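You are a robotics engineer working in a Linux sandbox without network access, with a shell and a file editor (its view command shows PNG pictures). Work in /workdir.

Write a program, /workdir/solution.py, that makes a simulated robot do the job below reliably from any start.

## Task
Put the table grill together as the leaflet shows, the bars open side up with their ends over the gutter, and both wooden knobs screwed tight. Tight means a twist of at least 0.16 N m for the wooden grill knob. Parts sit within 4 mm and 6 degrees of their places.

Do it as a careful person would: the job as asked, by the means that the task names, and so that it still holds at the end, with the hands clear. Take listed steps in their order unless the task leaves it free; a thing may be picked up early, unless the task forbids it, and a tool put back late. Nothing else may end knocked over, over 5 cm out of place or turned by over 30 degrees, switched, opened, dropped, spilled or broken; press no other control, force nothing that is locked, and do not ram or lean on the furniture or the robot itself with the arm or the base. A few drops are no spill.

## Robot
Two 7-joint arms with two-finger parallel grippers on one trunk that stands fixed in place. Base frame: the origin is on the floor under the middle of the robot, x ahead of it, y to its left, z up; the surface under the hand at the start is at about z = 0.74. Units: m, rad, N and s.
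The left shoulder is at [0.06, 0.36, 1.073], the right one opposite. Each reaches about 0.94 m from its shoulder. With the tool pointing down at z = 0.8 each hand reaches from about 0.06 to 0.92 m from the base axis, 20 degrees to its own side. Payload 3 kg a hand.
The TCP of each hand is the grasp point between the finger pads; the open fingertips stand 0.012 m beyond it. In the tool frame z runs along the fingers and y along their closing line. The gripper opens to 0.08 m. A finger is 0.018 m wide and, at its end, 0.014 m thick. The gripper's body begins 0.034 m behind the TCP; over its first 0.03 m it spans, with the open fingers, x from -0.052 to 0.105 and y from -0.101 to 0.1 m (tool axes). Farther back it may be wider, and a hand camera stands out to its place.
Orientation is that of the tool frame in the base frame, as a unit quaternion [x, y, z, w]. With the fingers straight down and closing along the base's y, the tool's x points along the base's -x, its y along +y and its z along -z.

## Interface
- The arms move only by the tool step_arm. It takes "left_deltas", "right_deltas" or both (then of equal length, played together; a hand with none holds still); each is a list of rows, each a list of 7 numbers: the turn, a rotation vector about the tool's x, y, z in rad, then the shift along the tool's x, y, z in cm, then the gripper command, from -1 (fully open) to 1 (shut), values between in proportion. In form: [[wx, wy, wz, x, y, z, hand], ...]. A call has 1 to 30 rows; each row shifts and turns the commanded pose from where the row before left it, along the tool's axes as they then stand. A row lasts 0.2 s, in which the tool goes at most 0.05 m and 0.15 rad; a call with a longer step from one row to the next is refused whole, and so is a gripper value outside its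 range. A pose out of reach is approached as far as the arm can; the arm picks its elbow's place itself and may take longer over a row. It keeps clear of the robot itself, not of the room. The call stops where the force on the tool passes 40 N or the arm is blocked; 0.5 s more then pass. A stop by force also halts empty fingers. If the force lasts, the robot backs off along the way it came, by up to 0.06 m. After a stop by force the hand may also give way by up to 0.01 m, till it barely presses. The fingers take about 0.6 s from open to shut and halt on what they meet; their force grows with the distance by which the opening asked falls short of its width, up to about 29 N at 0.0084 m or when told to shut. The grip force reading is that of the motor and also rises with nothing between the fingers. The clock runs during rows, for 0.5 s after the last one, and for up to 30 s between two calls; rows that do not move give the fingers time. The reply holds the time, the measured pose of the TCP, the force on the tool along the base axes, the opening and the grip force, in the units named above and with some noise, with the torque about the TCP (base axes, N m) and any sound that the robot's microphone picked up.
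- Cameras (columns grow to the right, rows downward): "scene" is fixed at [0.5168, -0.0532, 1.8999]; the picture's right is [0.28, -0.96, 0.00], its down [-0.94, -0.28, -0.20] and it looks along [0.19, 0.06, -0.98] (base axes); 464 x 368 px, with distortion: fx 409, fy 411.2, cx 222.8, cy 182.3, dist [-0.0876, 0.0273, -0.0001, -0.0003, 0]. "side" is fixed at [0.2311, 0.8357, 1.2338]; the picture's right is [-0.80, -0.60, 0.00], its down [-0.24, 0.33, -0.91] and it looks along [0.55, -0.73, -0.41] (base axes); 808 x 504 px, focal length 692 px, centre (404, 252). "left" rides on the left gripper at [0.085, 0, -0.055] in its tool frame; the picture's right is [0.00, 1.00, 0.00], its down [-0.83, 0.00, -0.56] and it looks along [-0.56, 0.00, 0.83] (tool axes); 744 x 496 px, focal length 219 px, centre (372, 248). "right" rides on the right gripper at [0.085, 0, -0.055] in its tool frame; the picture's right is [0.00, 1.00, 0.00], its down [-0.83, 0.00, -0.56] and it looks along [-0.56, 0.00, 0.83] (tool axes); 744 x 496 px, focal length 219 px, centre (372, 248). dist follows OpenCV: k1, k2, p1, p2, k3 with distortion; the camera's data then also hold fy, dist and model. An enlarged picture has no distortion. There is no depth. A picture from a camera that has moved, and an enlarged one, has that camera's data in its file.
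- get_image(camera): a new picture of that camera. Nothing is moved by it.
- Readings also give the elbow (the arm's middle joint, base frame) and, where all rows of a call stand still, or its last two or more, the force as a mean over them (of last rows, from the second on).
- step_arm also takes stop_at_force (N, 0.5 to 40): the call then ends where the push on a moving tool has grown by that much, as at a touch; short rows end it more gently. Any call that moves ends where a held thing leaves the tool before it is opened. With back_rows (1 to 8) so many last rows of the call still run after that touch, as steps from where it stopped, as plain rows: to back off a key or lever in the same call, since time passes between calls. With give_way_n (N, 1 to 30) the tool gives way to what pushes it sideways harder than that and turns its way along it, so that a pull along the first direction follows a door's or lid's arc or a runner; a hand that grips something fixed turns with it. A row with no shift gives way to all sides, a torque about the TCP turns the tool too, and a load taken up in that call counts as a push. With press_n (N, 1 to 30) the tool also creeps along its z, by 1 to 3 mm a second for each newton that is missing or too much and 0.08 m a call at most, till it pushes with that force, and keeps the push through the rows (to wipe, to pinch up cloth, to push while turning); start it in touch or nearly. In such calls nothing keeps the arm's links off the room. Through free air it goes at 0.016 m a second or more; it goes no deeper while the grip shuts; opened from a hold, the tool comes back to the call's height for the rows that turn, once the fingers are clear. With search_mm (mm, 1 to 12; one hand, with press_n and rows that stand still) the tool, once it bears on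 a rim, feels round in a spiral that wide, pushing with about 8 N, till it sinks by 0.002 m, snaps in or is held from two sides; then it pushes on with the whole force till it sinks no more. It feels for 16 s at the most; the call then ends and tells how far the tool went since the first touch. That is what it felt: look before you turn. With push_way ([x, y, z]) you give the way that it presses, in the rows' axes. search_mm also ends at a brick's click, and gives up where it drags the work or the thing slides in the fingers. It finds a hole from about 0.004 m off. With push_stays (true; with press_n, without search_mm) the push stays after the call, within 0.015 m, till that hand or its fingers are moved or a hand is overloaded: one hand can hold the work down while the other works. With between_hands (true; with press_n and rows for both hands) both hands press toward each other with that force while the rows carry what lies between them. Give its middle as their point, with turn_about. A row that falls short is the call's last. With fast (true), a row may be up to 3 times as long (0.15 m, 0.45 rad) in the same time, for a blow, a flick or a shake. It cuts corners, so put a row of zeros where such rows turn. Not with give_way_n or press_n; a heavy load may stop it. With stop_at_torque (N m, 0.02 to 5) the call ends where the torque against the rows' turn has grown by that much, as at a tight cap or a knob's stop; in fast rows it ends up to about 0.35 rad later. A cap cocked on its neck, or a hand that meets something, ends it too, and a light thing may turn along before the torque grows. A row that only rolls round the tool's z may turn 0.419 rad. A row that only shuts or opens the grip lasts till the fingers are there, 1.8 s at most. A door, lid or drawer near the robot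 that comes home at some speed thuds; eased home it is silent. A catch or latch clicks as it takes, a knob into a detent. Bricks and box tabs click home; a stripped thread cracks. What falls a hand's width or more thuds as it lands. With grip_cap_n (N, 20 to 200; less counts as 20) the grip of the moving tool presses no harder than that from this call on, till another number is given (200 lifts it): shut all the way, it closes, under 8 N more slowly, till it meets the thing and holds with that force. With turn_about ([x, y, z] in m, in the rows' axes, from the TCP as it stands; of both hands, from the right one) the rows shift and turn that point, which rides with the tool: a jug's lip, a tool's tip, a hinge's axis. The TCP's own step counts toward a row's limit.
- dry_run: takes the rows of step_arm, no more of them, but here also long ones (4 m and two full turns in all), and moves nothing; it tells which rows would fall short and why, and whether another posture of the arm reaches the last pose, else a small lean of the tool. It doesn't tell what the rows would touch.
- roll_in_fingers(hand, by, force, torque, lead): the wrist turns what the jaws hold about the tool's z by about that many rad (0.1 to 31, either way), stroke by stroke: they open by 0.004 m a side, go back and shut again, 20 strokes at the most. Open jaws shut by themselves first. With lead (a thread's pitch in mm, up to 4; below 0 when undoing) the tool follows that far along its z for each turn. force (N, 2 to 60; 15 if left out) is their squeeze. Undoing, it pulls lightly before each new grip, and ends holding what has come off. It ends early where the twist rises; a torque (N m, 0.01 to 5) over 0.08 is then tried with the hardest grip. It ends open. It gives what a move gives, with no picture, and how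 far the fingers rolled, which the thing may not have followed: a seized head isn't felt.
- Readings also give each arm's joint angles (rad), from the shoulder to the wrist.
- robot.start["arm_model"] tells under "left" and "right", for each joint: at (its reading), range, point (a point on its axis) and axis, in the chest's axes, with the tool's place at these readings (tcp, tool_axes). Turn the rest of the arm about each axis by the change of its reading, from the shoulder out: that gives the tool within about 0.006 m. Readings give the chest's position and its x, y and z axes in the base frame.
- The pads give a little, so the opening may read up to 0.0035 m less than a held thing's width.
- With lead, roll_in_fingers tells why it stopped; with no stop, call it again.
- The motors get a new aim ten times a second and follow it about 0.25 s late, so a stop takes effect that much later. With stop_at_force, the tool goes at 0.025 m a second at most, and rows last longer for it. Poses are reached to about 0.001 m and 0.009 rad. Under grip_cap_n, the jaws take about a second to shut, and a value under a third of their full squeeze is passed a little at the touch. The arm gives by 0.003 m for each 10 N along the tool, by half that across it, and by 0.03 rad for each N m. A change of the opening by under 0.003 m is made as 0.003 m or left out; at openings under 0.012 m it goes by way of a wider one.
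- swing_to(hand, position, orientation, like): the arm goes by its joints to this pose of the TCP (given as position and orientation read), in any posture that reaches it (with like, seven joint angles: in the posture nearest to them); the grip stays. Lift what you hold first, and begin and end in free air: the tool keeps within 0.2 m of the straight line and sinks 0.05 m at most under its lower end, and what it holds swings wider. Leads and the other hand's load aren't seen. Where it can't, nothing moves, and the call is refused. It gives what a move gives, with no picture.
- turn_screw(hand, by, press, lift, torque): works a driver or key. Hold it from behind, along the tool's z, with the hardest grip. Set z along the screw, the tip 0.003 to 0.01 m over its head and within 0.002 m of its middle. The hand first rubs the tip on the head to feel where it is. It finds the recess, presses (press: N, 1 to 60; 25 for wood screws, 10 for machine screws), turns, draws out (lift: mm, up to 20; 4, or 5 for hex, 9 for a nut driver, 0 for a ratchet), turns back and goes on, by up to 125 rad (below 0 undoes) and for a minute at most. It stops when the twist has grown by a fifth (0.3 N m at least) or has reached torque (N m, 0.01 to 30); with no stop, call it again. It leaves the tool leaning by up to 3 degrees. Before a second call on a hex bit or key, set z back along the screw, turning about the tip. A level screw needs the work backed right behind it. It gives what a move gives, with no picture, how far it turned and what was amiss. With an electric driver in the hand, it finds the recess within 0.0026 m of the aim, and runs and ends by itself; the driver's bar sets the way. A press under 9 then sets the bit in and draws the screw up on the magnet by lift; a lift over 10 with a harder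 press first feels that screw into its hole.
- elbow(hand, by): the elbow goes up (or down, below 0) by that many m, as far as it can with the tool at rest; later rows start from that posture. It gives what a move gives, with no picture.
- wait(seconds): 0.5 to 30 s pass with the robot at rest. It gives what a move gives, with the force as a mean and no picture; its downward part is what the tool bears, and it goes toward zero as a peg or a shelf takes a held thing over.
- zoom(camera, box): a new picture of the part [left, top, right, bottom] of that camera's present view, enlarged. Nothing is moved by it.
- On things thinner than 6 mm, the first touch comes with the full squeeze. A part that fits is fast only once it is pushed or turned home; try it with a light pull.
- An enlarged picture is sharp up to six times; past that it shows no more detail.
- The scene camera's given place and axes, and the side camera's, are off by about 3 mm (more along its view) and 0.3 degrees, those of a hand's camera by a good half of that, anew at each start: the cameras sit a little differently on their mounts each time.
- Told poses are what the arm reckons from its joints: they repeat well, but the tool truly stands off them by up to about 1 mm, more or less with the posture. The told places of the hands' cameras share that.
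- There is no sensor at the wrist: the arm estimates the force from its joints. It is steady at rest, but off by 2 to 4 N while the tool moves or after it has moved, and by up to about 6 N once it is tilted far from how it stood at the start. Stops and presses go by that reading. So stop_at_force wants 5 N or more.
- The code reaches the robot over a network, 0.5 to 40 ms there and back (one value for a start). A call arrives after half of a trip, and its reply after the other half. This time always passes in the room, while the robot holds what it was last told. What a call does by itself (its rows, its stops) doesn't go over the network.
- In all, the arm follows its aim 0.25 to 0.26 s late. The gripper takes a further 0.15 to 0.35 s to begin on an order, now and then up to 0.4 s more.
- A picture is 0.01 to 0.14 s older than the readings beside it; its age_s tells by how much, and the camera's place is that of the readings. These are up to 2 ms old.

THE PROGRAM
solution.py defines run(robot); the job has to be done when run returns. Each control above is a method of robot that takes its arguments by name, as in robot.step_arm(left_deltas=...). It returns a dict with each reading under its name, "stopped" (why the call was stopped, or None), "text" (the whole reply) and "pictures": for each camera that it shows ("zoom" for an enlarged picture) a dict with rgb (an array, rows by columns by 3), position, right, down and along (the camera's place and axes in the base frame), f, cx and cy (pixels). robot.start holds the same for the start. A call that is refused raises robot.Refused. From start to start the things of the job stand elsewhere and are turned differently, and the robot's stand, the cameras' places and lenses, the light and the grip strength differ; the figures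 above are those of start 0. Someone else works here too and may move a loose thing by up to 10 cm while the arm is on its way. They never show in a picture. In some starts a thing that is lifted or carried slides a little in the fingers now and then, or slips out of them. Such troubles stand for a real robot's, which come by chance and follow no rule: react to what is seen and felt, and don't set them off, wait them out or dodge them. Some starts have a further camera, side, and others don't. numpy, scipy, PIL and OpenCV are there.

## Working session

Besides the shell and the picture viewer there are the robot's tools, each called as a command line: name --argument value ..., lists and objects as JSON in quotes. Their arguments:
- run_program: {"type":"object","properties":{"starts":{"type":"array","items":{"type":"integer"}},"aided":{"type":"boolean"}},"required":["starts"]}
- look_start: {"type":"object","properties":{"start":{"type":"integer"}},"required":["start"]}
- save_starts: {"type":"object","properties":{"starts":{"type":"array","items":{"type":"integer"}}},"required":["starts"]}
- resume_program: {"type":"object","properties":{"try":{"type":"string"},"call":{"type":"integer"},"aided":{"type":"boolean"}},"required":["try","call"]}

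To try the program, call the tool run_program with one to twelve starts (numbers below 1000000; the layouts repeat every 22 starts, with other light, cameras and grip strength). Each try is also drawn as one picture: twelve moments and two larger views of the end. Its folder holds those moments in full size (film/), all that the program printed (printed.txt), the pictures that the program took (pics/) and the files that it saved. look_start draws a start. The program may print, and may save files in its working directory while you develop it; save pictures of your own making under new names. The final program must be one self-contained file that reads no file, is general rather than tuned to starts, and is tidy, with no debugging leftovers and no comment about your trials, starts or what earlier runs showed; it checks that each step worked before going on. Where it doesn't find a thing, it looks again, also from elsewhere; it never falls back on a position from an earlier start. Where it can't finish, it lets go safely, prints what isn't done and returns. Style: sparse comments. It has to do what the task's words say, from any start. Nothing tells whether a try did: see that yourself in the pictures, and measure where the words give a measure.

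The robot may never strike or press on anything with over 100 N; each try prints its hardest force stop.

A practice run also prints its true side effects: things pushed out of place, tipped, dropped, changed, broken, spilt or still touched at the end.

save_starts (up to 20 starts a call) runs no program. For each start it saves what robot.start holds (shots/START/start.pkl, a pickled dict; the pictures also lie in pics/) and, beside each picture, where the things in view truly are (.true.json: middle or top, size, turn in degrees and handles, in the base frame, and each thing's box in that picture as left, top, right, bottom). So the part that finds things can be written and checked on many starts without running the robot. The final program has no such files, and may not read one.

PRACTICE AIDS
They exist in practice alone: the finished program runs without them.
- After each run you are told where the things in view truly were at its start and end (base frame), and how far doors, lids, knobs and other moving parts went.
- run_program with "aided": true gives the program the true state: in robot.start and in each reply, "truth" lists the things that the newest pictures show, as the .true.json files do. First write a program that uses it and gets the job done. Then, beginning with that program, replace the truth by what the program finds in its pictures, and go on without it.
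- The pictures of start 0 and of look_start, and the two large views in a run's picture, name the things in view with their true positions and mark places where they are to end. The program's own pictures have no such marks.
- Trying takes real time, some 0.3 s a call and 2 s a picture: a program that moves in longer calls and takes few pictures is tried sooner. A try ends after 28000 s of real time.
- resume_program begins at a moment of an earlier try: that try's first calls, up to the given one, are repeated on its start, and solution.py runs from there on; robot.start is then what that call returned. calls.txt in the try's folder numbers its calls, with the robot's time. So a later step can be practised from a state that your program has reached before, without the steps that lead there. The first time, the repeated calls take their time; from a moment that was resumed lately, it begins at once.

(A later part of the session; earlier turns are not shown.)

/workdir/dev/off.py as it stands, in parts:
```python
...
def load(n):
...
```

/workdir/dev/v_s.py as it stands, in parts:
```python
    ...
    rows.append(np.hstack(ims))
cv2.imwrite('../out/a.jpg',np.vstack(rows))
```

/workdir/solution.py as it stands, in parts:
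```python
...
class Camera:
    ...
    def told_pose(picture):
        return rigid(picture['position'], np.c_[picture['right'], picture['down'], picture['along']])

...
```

run_program --starts '[197,198,199,200,201,202,203,204,205,206]' --aided false

```text
start 197: the program ran to its end; ended at 1133 s after 649 calls; force stops 0; side effects: none; picture: runs/056_start197/film.png
truly, at the start (base frame, m): table grill body middle [0.746, -0.063, 0.781], turned -42.0 degrees; grill bar middle [0.813, 0.39, 0.766], turned -86.0 degrees; grill bar middle [0.816, 0.352, 0.766], turned -86.0 degrees; grill bar middle [0.819, 0.314, 0.766], turned -86.0 degrees; grill bar middle [0.822, 0.276, 0.766], turned -86.0 degrees; grill bar middle [0.825, 0.238, 0.766], turned -86.0 degrees; grill bar middle [0.827, 0.2, 0.766], turned -86.0 degrees; notched bearer middle [0.8, -0.305, 0.766], turned 0.0 degrees; notched bearer middle [0.8, -0.342, 0.766], turned 0.0 degrees; grease gutter middle [0.8, -0.39, 0.762], turned 0.0 degrees; fire brick middle [0.728, -0.444, 0.763], turned -90.0 degrees; fire brick middle [0.728, -0.508, 0.763], turned -90.0 degrees; fire brick middle [0.872, -0.444, 0.763], turned -90.0 degrees; fire brick middle [0.872, -0.508, 0.763], turned -90.0 degrees; wooden grill knob middle [0.635, 0.288, 0.767], turned -171.0 degrees; wooden grill knob middle [0.65, 0.18, 0.767], turned 178.0 degrees
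truly, at the end (base frame, m): table grill body middle [0.662, -0.02, 0.781], turned -90.0 degrees; grill bar middle [0.674, 0.043, 0.828], turned -90.0 degrees; grill bar middle [0.672, 0.085, 0.828], turned -90.0 degrees; grill bar middle [0.673, 0.001, 0.828], turned 90.0 degrees; grill bar middle [0.673, -0.041, 0.828], turned 90.0 degrees; grill bar middle [0.672, -0.083, 0.828], turned 90.0 degrees; grill bar middle [0.674, -0.125, 0.828], turned -90.0 degrees; notched bearer middle [0.751, -0.02, 0.817], turned 90.0 degrees; notched bearer middle [0.607, -0.02, 0.811], turned 90.0 degrees; grease gutter middle [0.576, -0.021, 0.797], turned 90.0 degrees; fire brick middle [0.679, -0.114, 0.772], turned -90.0 degrees; fire brick middle [0.679, -0.053, 0.772], turned -90.0 degrees; fire brick middle [0.679, 0.076, 0.772], turned -90.0 degrees; fire brick middle [0.68, 0.012, 0.772], turned -90.0 degrees; wooden grill knob middle [0.68, -0.193, 0.828], turned 153.0 degrees; wooden grill knob middle [0.679, 0.153, 0.828], turned 151.0 degrees
Setback: the knob is not where it was
Setback: stopped in row 5 (left hand): the held thing left the tool; the commanded pose is now the measured one

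start 198: the program ran to its end; ended at 1130 s after 603 calls; force stops 0; side effects: none; picture: runs/056_start198/film.png
truly, at the start (base frame, m): table grill body middle [0.674, 0.047, 0.781], turned -96.0 degrees; grill bar middle [0.816, 0.494, 0.766], turned -90.0 degrees; grill bar middle [0.816, 0.456, 0.766], turned -90.0 degrees; grill bar middle [0.815, 0.418, 0.766], turned -90.0 degrees; grill bar middle [0.815, 0.38, 0.766], turned -90.0 degrees; grill bar middle [0.815, 0.342, 0.766], turned -90.0 degrees; grill bar middle [0.815, 0.304, 0.766], turned -90.0 degrees; notched bearer middle [0.751, -0.21, 0.766], turned 0.0 degrees; notched bearer middle [0.751, -0.247, 0.766], turned 0.0 degrees; grease gutter middle [0.75, -0.295, 0.762], turned 0.0 degrees; fire brick middle [0.678, -0.348, 0.763], turned -90.0 degrees; fire brick middle [0.678, -0.412, 0.763], turned -90.0 degrees; fire brick middle [0.822, -0.349, 0.763], turned -90.0 degrees; fire brick middle [0.822, -0.413, 0.763], turned -90.0 degrees; wooden grill knob middle [0.637, 0.431, 0.767], turned 129.0 degrees; wooden grill knob middle [0.637, 0.344, 0.767], turned -73.0 degrees
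truly, at the end (base frame, m): table grill body middle [0.624, 0.032, 0.781], turned -90.0 degrees; grill bar middle [0.635, 0.094, 0.828], turned -90.0 degrees; grill bar middle [0.635, 0.136, 0.828], turned -90.0 degrees; grill bar middle [0.634, 0.052, 0.828], turned 89.0 degrees; grill bar middle [0.634, 0.01, 0.828], turned 89.0 degrees; grill bar middle [0.634, -0.032, 0.828], turned 89.0 degrees; grill bar middle [0.633, -0.074, 0.828], turned -90.0 degrees; notched bearer middle [0.569, 0.032, 0.811], turned 90.0 degrees; notched bearer middle [0.713, 0.031, 0.817], turned 90.0 degrees; grease gutter middle [0.538, 0.032, 0.797], turned 90.0 degrees; fire brick middle [0.64, -0.061, 0.772], turned -90.0 degrees; fire brick middle [0.64, 0.001, 0.772], turned -90.0 degrees; fire brick middle [0.641, 0.126, 0.772], turned -90.0 degrees; fire brick middle [0.64, 0.063, 0.772], turned -90.0 degrees; wooden grill knob middle [0.64, -0.141, 0.828], turned -159.0 degrees; wooden grill knob middle [0.642, 0.205, 0.828], turned 80.0 degrees

start 199: the program ran to its end; ended at 1079 s after 585 calls; force stops 0; side effects: none; picture: runs/056_start199/film.png
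truly, at the start (base frame, m): table grill body middle [0.746, 0.074, 0.781], turned -159.0 degrees; grill bar middle [0.852, 0.493, 0.766], turned -89.0 degrees; grill bar middle [0.853, 0.455, 0.766], turned -89.0 degrees; grill bar middle [0.854, 0.417, 0.766], turned -89.0 degrees; grill bar middle [0.855, 0.379, 0.766], turned -89.0 degrees; grill bar middle [0.855, 0.341, 0.766], turned -89.0 degrees; grill bar middle [0.856, 0.303, 0.766], turned -89.0 degrees; notched bearer middle [0.8, -0.205, 0.766], turned 0.0 degrees; notched bearer middle [0.8, -0.242, 0.766], turned 0.0 degrees; grease gutter middle [0.8, -0.29, 0.762], turned 0.0 degrees; fire brick middle [0.728, -0.344, 0.763], turned -90.0 degrees; fire brick middle [0.728, -0.408, 0.763], turned -90.0 degrees; fire brick middle [0.872, -0.344, 0.763], turned -90.0 degrees; fire brick middle [0.872, -0.408, 0.763], turned -90.0 degrees; wooden grill knob middle [0.66, 0.456, 0.767], turned 132.0 degrees; wooden grill knob middle [0.702, 0.344, 0.777], turned -179.0 degrees
truly, at the end (base frame, m): table grill body middle [0.653, 0.019, 0.781], turned -90.0 degrees; grill bar middle [0.664, 0.123, 0.828], turned -90.0 degrees; grill bar middle [0.665, 0.081, 0.828], turned 90.0 degrees; grill bar middle [0.665, 0.039, 0.828], turned 90.0 degrees; grill bar middle [0.664, -0.003, 0.828], turned 90.0 degrees; grill bar middle [0.664, -0.045, 0.828], turned 90.0 degrees; grill bar middle [0.663, -0.087, 0.828], turned -90.0 degrees; notched bearer middle [0.742, 0.018, 0.817], turned 90.0 degrees; notched bearer middle [0.598, 0.019, 0.811], turned 90.0 degrees; grease gutter middle [0.567, 0.021, 0.797], turned 90.0 degrees; fire brick middle [0.67, -0.077, 0.772], turned -90.0 degrees; fire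 brick middle [0.669, -0.014, 0.772], turned -90.0 degrees; fire brick middle [0.67, 0.115, 0.772], turned -90.0 degrees; fire brick middle [0.671, 0.051, 0.772], turned -90.0 degrees; wooden grill knob middle [0.671, 0.192, 0.828], turned -25.0 degrees; wooden grill knob middle [0.669, -0.154, 0.828], turned 136.0 degrees
Setback: the knob is not where it was

start 200: the program ran to its end; ended at 1089 s after 610 calls; force stops 0; side effects: none; picture: runs/056_start200/film.png
truly, at the start (base frame, m): table grill body middle [0.675, 0.076, 0.781], turned -90.0 degrees; grill bar middle [0.813, 0.535, 0.766], turned -89.0 degrees; grill bar middle [0.581, 0.536, 0.748], turned -178.0 degrees; grill bar middle [0.814, 0.459, 0.766], turned -89.0 degrees; grill bar middle [0.815, 0.421, 0.766], turned -89.0 degrees; grill bar middle [0.815, 0.383, 0.766], turned -89.0 degrees; grill bar middle [0.816, 0.345, 0.766], turned -89.0 degrees; notched bearer middle [0.75, -0.155, 0.766], turned 0.0 degrees; notched bearer middle [0.75, -0.192, 0.766], turned 0.0 degrees; grease gutter middle [0.75, -0.24, 0.762], turned 0.0 degrees; fire brick middle [0.678, -0.294, 0.763], turned -90.0 degrees; fire brick middle [0.678, -0.358, 0.763], turned -90.0 degrees; fire brick middle [0.822, -0.294, 0.763], turned -90.0 degrees; fire brick middle [0.822, -0.358, 0.763], turned -90.0 degrees; wooden grill knob middle [0.652, 0.52, 0.767], turned -26.0 degrees; wooden grill knob middle [0.648, 0.333, 0.767], turned 150.0 degrees
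truly, at the end (base frame, m): table grill body middle [0.614, 0.07, 0.781], turned -90.0 degrees; grill bar middle [0.625, 0.132, 0.828], turned -90.0 degrees; grill bar middle [0.627, 0.174, 0.828], turned 90.0 degrees; grill bar middle [0.624, 0.006, 0.828], turned -90.0 degrees; grill bar middle [0.625, 0.048, 0.828], turned -90.0 degrees; grill bar middle [0.626, 0.09, 0.828], turned -90.0 degrees; grill bar middle [0.625, -0.036, 0.828], turned -90.0 degrees; notched bearer middle [0.703, 0.069, 0.817], turned 90.0 degrees; notched bearer middle [0.56, 0.07, 0.811], turned 90.0 degrees; grease gutter middle [0.528, 0.069, 0.797], turned 90.0 degrees; fire brick middle [0.63, -0.026, 0.772], turned -90.0 degrees; fire brick middle [0.631, 0.037, 0.772], turned -90.0 degrees; fire brick middle [0.632, 0.166, 0.772], turned -90.0 degrees; fire brick middle [0.632, 0.101, 0.772], turned -90.0 degrees; wooden grill knob middle [0.633, 0.243, 0.828], turned 123.0 degrees; wooden grill knob middle [0.631, -0.103, 0.828], turned -136.0 degrees

start 201: the program ran to its end; ended at 1219 s after 688 calls; force stops 0; side effects: none; picture: runs/056_start201/film.png
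truly, at the start (base frame, m): table grill body middle [0.719, -0.138, 0.781], turned -3.0 degrees; grill bar middle [0.806, 0.388, 0.766], turned -86.0 degrees; grill bar middle [0.808, 0.35, 0.766], turned -86.0 degrees; grill bar middle [0.811, 0.312, 0.766], turned -86.0 degrees; grill bar middle [0.814, 0.275, 0.766], turned -86.0 degrees; grill bar middle [0.817, 0.237, 0.766], turned -86.0 degrees; grill bar middle [0.819, 0.199, 0.766], turned -86.0 degrees; notched bearer middle [0.75, -0.305, 0.766], turned 0.0 degrees; notched bearer middle [0.75, -0.342, 0.766], turned 0.0 degrees; grease gutter middle [0.75, -0.39, 0.762], turned 0.0 degrees; fire brick middle [0.678, -0.444, 0.763], turned -90.0 degrees; fire brick middle [0.678, -0.508, 0.763], turned -90.0 degrees; fire brick middle [0.822, -0.444, 0.763], turned -90.0 degrees; fire brick middle [0.822, -0.508, 0.763], turned -90.0 degrees; wooden grill knob middle [0.623, 0.32, 0.767], turned 49.0 degrees; wooden grill knob middle [0.625, 0.24, 0.767], turned -61.0 degrees
truly, at the end (base frame, m): table grill body middle [0.632, -0.029, 0.781], turned -90.0 degrees; grill bar middle [0.642, 0.033, 0.828], turned -90.0 degrees; grill bar middle [0.641, 0.075, 0.828], turned -90.0 degrees; grill bar middle [0.643, -0.009, 0.828], turned 90.0 degrees; grill bar middle [0.643, -0.051, 0.828], turned 90.0 degrees; grill bar middle [0.643, -0.093, 0.828], turned 90.0 degrees; grill bar middle [0.641, -0.135, 0.828], turned -90.0 degrees; notched bearer middle [0.722, -0.029, 0.817], turned 90.0 degrees; notched bearer middle [0.577, -0.03, 0.811], turned 90.0 degrees; grease gutter middle [0.546, -0.029, 0.797], turned 90.0 degrees; fire brick middle [0.649, -0.123, 0.772], turned -90.0 degrees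; fire brick middle [0.648, -0.061, 0.772], turned -90.0 degrees; fire brick middle [0.648, 0.067, 0.772], turned -90.0 degrees; fire brick middle [0.648, 0.003, 0.772], turned -90.0 degrees; wooden grill knob middle [0.649, -0.202, 0.828], turned 16.0 degrees; wooden grill knob middle [0.649, 0.144, 0.828], turned -125.0 degrees

start 202: the program ran to its end; ended at 1063 s after 579 calls; force stops 0; side effects: none; picture: runs/056_start202/film.png
truly, at the start (base frame, m): table grill body middle [0.702, -0.125, 0.781], turned -90.0 degrees; grill bar middle [0.585, 0.327, 0.748], turned 170.0 degrees; grill bar middle [0.799, 0.294, 0.766], turned -89.0 degrees; grill bar middle [0.799, 0.256, 0.766], turned -89.0 degrees; grill bar middle [0.8, 0.218, 0.766], turned -89.0 degrees; grill bar middle [0.8, 0.18, 0.766], turned -89.0 degrees; grill bar middle [0.801, 0.142, 0.766], turned -89.0 degrees; notched bearer middle [0.75, -0.355, 0.766], turned 0.0 degrees; notched bearer middle [0.75, -0.392, 0.766], turned 0.0 degrees; grease gutter middle [0.75, -0.44, 0.762], turned 0.0 degrees; fire brick middle [0.678, -0.494, 0.763], turned -90.0 degrees; fire brick middle [0.678, -0.558, 0.763], turned -90.0 degrees; fire brick middle [0.822, -0.494, 0.763], turned -90.0 degrees; fire brick middle [0.822, -0.558, 0.763], turned -90.0 degrees; wooden grill knob middle [0.828, 0.345, 0.767], turned 79.0 degrees; wooden grill knob middle [0.659, 0.196, 0.767], turned -90.0 degrees
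truly, at the end (base frame, m): table grill body middle [0.615, -0.072, 0.781], turned -90.0 degrees; grill bar middle [0.626, 0.032, 0.828], turned 90.0 degrees; grill bar middle [0.625, -0.094, 0.828], turned -90.0 degrees; grill bar middle [0.625, -0.052, 0.828], turned -90.0 degrees; grill bar middle [0.624, -0.01, 0.828], turned -90.0 degrees; grill bar middle [0.625, -0.136, 0.828], turned 90.0 degrees; grill bar middle [0.626, -0.178, 0.828], turned -90.0 degrees; notched bearer middle [0.56, -0.073, 0.811], turned 90.0 degrees; notched bearer middle [0.704, -0.073, 0.817], turned 90.0 degrees; grease gutter middle [0.529, -0.071, 0.797], turned 90.0 degrees; fire brick middle [0.63, -0.168, 0.772], turned -90.0 degrees; fire brick middle [0.631, -0.104, 0.772], turned -90.0 degrees; fire brick middle [0.631, 0.024, 0.772], turned -90.0 degrees; fire brick middle [0.63, -0.04, 0.772], turned -90.0 degrees; wooden grill knob middle [0.632, 0.101, 0.828], turned -53.0 degrees; wooden grill knob middle [0.632, -0.245, 0.828], turned 141.0 degrees

start 203: the program ran to its end; ended at 1175 s after 623 calls; force stops 0; side effects: none; picture: runs/056_start203/film.png
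truly, at the start (base frame, m): table grill body middle [0.701, -0.061, 0.781], turned -82.0 degrees; grill bar middle [0.795, 0.38, 0.766], turned -90.0 degrees; grill bar middle [0.795, 0.342, 0.766], turned -90.0 degrees; grill bar middle [0.795, 0.304, 0.766], turned -90.0 degrees; grill bar middle [0.795, 0.266, 0.766], turned -90.0 degrees; grill bar middle [0.795, 0.228, 0.766], turned -90.0 degrees; grill bar middle [0.795, 0.19, 0.766], turned -90.0 degrees; notched bearer middle [0.75, -0.305, 0.766], turned 0.0 degrees; notched bearer middle [0.75, -0.342, 0.766], turned 0.0 degrees; grease gutter middle [0.75, -0.39, 0.762], turned 0.0 degrees; fire brick middle [0.678, -0.444, 0.763], turned -90.0 degrees; fire brick middle [0.678, -0.508, 0.763], turned -90.0 degrees; fire brick middle [0.822, -0.444, 0.763], turned -90.0 degrees; fire brick middle [0.822, -0.508, 0.763], turned -90.0 degrees; wooden grill knob middle [0.566, 0.329, 0.756], turned 3.0 degrees; wooden grill knob middle [0.647, 0.203, 0.767], turned -40.0 degrees
truly, at the end (base frame, m): table grill body middle [0.625, -0.06, 0.781], turned -90.0 degrees; grill bar middle [0.634, 0.002, 0.828], turned -90.0 degrees; grill bar middle [0.636, -0.04, 0.828], turned 90.0 degrees; grill bar middle [0.637, -0.082, 0.828], turned 90.0 degrees; grill bar middle [0.637, 0.044, 0.828], turned -90.0 degrees; grill bar middle [0.636, -0.124, 0.828], turned 90.0 degrees; grill bar middle [0.636, -0.166, 0.828], turned -90.0 degrees; notched bearer middle [0.714, -0.061, 0.817], turned 90.0 degrees; notched bearer middle [0.569, -0.062, 0.811], turned 90.0 degrees; grease gutter middle [0.539, -0.061, 0.797], turned 90.0 degrees; fire brick middle [0.641, 0.033, 0.772], turned -90.0 degrees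; fire brick middle [0.642, -0.091, 0.772], turned -90.0 degrees; fire brick middle [0.643, -0.156, 0.772], turned -90.0 degrees; fire brick middle [0.641, -0.029, 0.772], turned -90.0 degrees; wooden grill knob middle [0.641, 0.113, 0.828], turned 45.0 degrees; wooden grill knob middle [0.643, -0.233, 0.828], turned -126.0 degrees
Setback: stopped in row 25 (left hand): the held thing left the tool; the commanded pose is now the measured one

start 204: the program ran to its end; ended at 1125 s after 616 calls; force stops 0; side effects: none; picture: runs/056_start204/film.png
truly, at the start (base frame, m): table grill body middle [0.721, 0.084, 0.781], turned -91.0 degrees; grill bar middle [0.769, 0.534, 0.766], turned -90.0 degrees; grill bar middle [0.769, 0.496, 0.766], turned -90.0 degrees; grill bar middle [0.769, 0.458, 0.766], turned -90.0 degrees; grill bar middle [0.769, 0.42, 0.766], turned -90.0 degrees; grill bar middle [0.769, 0.382, 0.766], turned -90.0 degrees; grill bar middle [0.769, 0.344, 0.766], turned -90.0 degrees; notched bearer middle [0.75, -0.155, 0.766], turned 0.0 degrees; notched bearer middle [0.75, -0.192, 0.766], turned 0.0 degrees; grease gutter middle [0.75, -0.24, 0.762], turned 0.0 degrees; fire brick middle [0.678, -0.294, 0.763], turned -90.0 degrees; fire brick middle [0.678, -0.358, 0.763], turned -90.0 degrees; fire brick middle [0.822, -0.294, 0.763], turned -90.0 degrees; fire brick middle [0.822, -0.358, 0.763], turned -90.0 degrees; wooden grill knob middle [0.624, 0.546, 0.767], turned -115.0 degrees; wooden grill knob middle [0.614, 0.347, 0.767], turned -36.0 degrees
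truly, at the end (base frame, m): table grill body middle [0.614, 0.07, 0.781], turned -90.0 degrees; grill bar middle [0.625, 0.132, 0.828], turned -90.0 degrees; grill bar middle [0.626, 0.174, 0.828], turned -90.0 degrees; grill bar middle [0.625, 0.09, 0.828], turned 90.0 degrees; grill bar middle [0.626, 0.048, 0.828], turned 90.0 degrees; grill bar middle [0.625, 0.006, 0.828], turned 90.0 degrees; grill bar middle [0.626, -0.036, 0.828], turned -90.0 degrees; notched bearer middle [0.56, 0.069, 0.811], turned 90.0 degrees; notched bearer middle [0.703, 0.069, 0.817], turned 90.0 degrees; grease gutter middle [0.529, 0.071, 0.797], turned 90.0 degrees; fire brick middle [0.631, -0.026, 0.772], turned -90.0 degrees; fire brick middle [0.631, 0.037, 0.772], turned -90.0 degrees; fire brick middle [0.631, 0.165, 0.772], turned -90.0 degrees; fire brick middle [0.631, 0.101, 0.772], turned -90.0 degrees; wooden grill knob middle [0.631, -0.104, 0.828], turned -144.0 degrees; wooden grill knob middle [0.632, 0.242, 0.828], turned 108.0 degrees

start 205: the program ran to its end; ended at 1032 s after 556 calls; force stops 0; side effects: none; picture: runs/056_start205/film.png
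truly, at the start (base frame, m): table grill body middle [0.803, 0.036, 0.781], turned 88.0 degrees; grill bar middle [0.837, 0.491, 0.766], turned -91.0 degrees; grill bar middle [0.837, 0.453, 0.766], turned -91.0 degrees; grill bar middle [0.836, 0.415, 0.766], turned -91.0 degrees; grill bar middle [0.835, 0.377, 0.766], turned -91.0 degrees; grill bar middle [0.834, 0.339, 0.766], turned -91.0 degrees; grill bar middle [0.834, 0.301, 0.766], turned -91.0 degrees; notched bearer middle [0.8, -0.205, 0.766], turned 0.0 degrees; notched bearer middle [0.8, -0.242, 0.766], turned 0.0 degrees; grease gutter middle [0.8, -0.29, 0.762], turned 0.0 degrees; fire brick middle [0.728, -0.344, 0.763], turned -90.0 degrees; fire brick middle [0.728, -0.408, 0.763], turned -90.0 degrees; fire brick middle [0.872, -0.344, 0.763], turned -90.0 degrees; fire brick middle [0.872, -0.408, 0.763], turned -90.0 degrees; wooden grill knob middle [0.626, 0.263, 0.756], turned -109.0 degrees; wooden grill knob middle [0.657, 0.339, 0.767], turned -123.0 degrees
truly, at the end (base frame, m): table grill body middle [0.679, 0.012, 0.781], turned 90.0 degrees; grill bar middle [0.668, 0.074, 0.828], turned -90.0 degrees; grill bar middle [0.668, 0.116, 0.828], turned -90.0 degrees; grill bar middle [0.667, 0.032, 0.828], turned 90.0 degrees; grill bar middle [0.67, -0.01, 0.828], turned 90.0 degrees; grill bar middle [0.668, -0.052, 0.828], turned 90.0 degrees; grill bar middle [0.668, -0.094, 0.828], turned -90.0 degrees; notched bearer middle [0.734, 0.011, 0.811], turned 90.0 degrees; notched bearer middle [0.59, 0.012, 0.817], turned 90.0 degrees; grease gutter middle [0.767, 0.011, 0.797], turned 90.0 degrees; fire brick middle [0.661, -0.081, 0.772], turned -90.0 degrees; fire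 brick middle [0.662, -0.021, 0.772], turned -90.0 degrees; fire brick middle [0.662, 0.108, 0.772], turned -90.0 degrees; fire brick middle [0.662, 0.043, 0.772], turned -90.0 degrees; wooden grill knob middle [0.662, 0.185, 0.828], turned -84.0 degrees; wooden grill knob middle [0.662, -0.161, 0.828], turned 146.0 degrees

start 206: the program ran to its end; ended at 1149 s after 637 calls; force stops 0; side effects: none; picture: runs/056_start206/film.png
truly, at the start (base frame, m): table grill body middle [0.691, -0.061, 0.781], turned -86.0 degrees; grill bar middle [0.775, 0.381, 0.766], turned -89.0 degrees; grill bar middle [0.776, 0.343, 0.766], turned -89.0 degrees; grill bar middle [0.776, 0.305, 0.766], turned -89.0 degrees; grill bar middle [0.776, 0.267, 0.766], turned -89.0 degrees; grill bar middle [0.777, 0.229, 0.766], turned -89.0 degrees; grill bar middle [0.777, 0.191, 0.766], turned -89.0 degrees; notched bearer middle [0.75, -0.305, 0.766], turned 0.0 degrees; notched bearer middle [0.75, -0.342, 0.766], turned 0.0 degrees; grease gutter middle [0.75, -0.39, 0.762], turned 0.0 degrees; fire brick middle [0.678, -0.444, 0.763], turned -90.0 degrees; fire brick middle [0.678, -0.508, 0.763], turned -90.0 degrees; fire brick middle [0.822, -0.444, 0.763], turned -90.0 degrees; fire brick middle [0.822, -0.508, 0.763], turned -90.0 degrees; wooden grill knob middle [0.624, 0.313, 0.767], turned 1.0 degrees; wooden grill knob middle [0.624, 0.234, 0.777], turned -179.0 degrees
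truly, at the end (base frame, m): table grill body middle [0.624, -0.051, 0.781], turned -90.0 degrees; grill bar middle [0.634, 0.054, 0.828], turned -90.0 degrees; grill bar middle [0.635, 0.012, 0.828], turned 90.0 degrees; grill bar middle [0.636, -0.03, 0.828], turned 90.0 degrees; grill bar middle [0.636, -0.072, 0.828], turned 90.0 degrees; grill bar middle [0.635, -0.114, 0.828], turned 90.0 degrees; grill bar middle [0.634, -0.156, 0.828], turned -90.0 degrees; notched bearer middle [0.713, -0.051, 0.817], turned 90.0 degrees; notched bearer middle [0.57, -0.051, 0.811], turned 90.0 degrees; grease gutter middle [0.538, -0.049, 0.797], turned 90.0 degrees; fire brick middle [0.641, -0.147, 0.772], turned -90.0 degrees; fire brick middle [0.641, -0.084, 0.772], turned -90.0 degrees; fire brick middle [0.641, 0.045, 0.772], turned -90.0 degrees; fire brick middle [0.642, -0.02, 0.772], turned -90.0 degrees; wooden grill knob middle [0.641, -0.224, 0.828], turned 34.0 degrees; wooden grill knob middle [0.641, 0.122, 0.828], turned 6.0 degrees
Setback: stopped in row 6 (right hand): the held thing left the tool; the commanded pose is now the measured one
Setback: stopped in row 10 (left hand): the held thing left the tool; the commanded pose is now the measured one
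```

```bash
cd /workdir; cmp solution.py out/final_056.py && echo same; python3 - <<'E'
import glob,json,cv2,numpy as np
B={197:(679,-20),198:(641,32),199:(670,19),200:(631,70),201:(649,-29),202:(632,-72),203:(642,-60),204:(631,70),205:(662,12),206:(641,-51)}
ims=[]
for n,(x,y) in B.items():
    best=None
    for f in sorted(glob.glob(f'runs/056_start{n}/pics/*_zoom.json'))[-4:]:
        j=json.load(open(f)); im=cv2.imread(f[:-4]+'png')
        P=np.array([[x+a,y+b,828] for a in(-115,115) for b in(-200,200)])/1000-j['position']
        z=P@j['along']; uv=np.c_[P@j['right']/z*j['f']+j['cx'],P@j['down']/z*j['f']+j['cy']]
        lo=np.clip(uv.min(0),0,im.shape[1::-1]).astype(int); hi=np.clip(uv.max(0),0,im.shape[1::-1]).astype(int)
        s=np.prod(hi-lo)*(j['position'][2]<1.3)
        if best is None or s>best[0]: best=s,im[lo[1]:hi[1],lo[0]:hi[0]]
    c=cv2.resize((255*(best[1]/255.)**.75).astype(np.uint8),(480,330),interpolation=cv2.INTER_CUBIC); cv2.putText(c,str(n),(5,22),0,.7,(0,255,255),2); ims.append(c)
ims+=[np.zeros_like(ims[0])]*2
cv2.imwrite('out/a.jpg',np.vstack([np.hstack(ims[i:i+4]) for i in(0,4,8)]))
E
for d in runs/056_*; do echo $d $(grep -c "Not done" $d/printed.txt) $(grep -c roll_in_fingers $d/calls.txt); done
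```

```text
same
runs/056_start197 0 6
runs/056_start198 0 6
runs/056_start199 0 6
runs/056_start200 0 6
runs/056_start201 0 6
runs/056_start202 0 6
runs/056_start203 0 6
runs/056_start204 0 6
runs/056_start205 0 6
runs/056_start206 0 6
```

View /workdir/out/a.jpg

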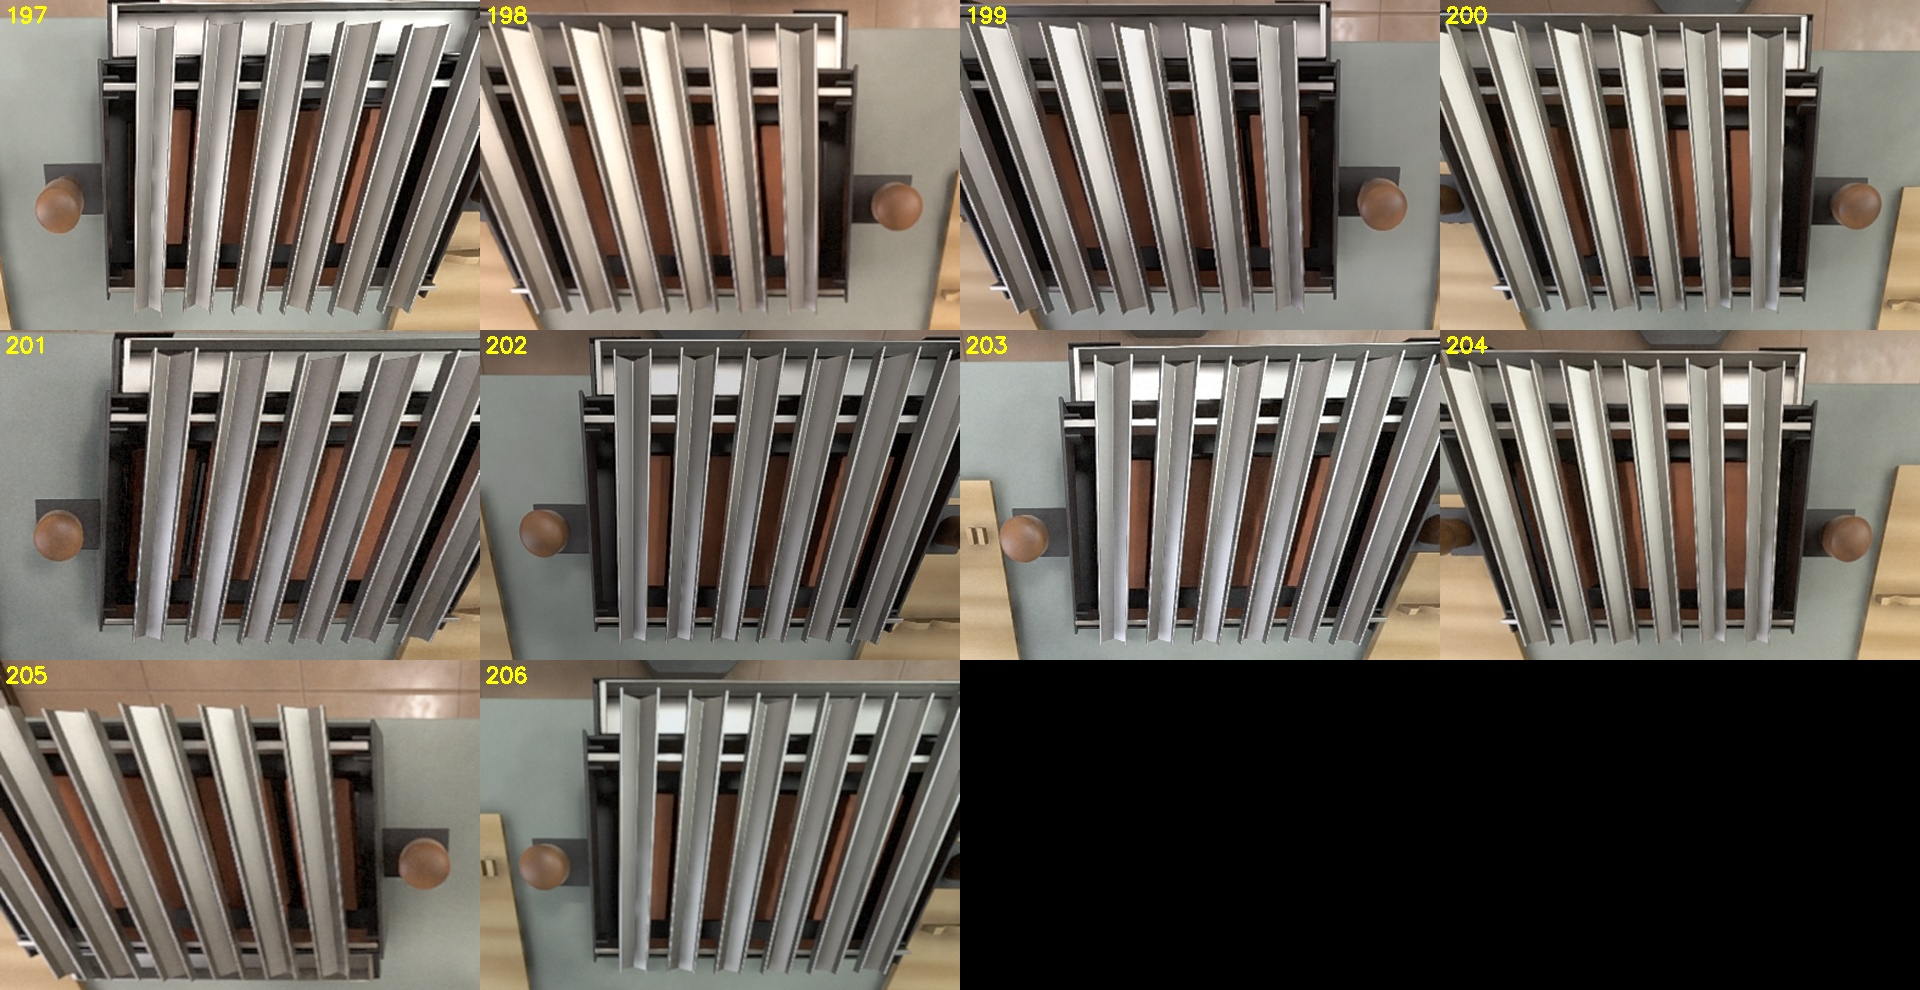

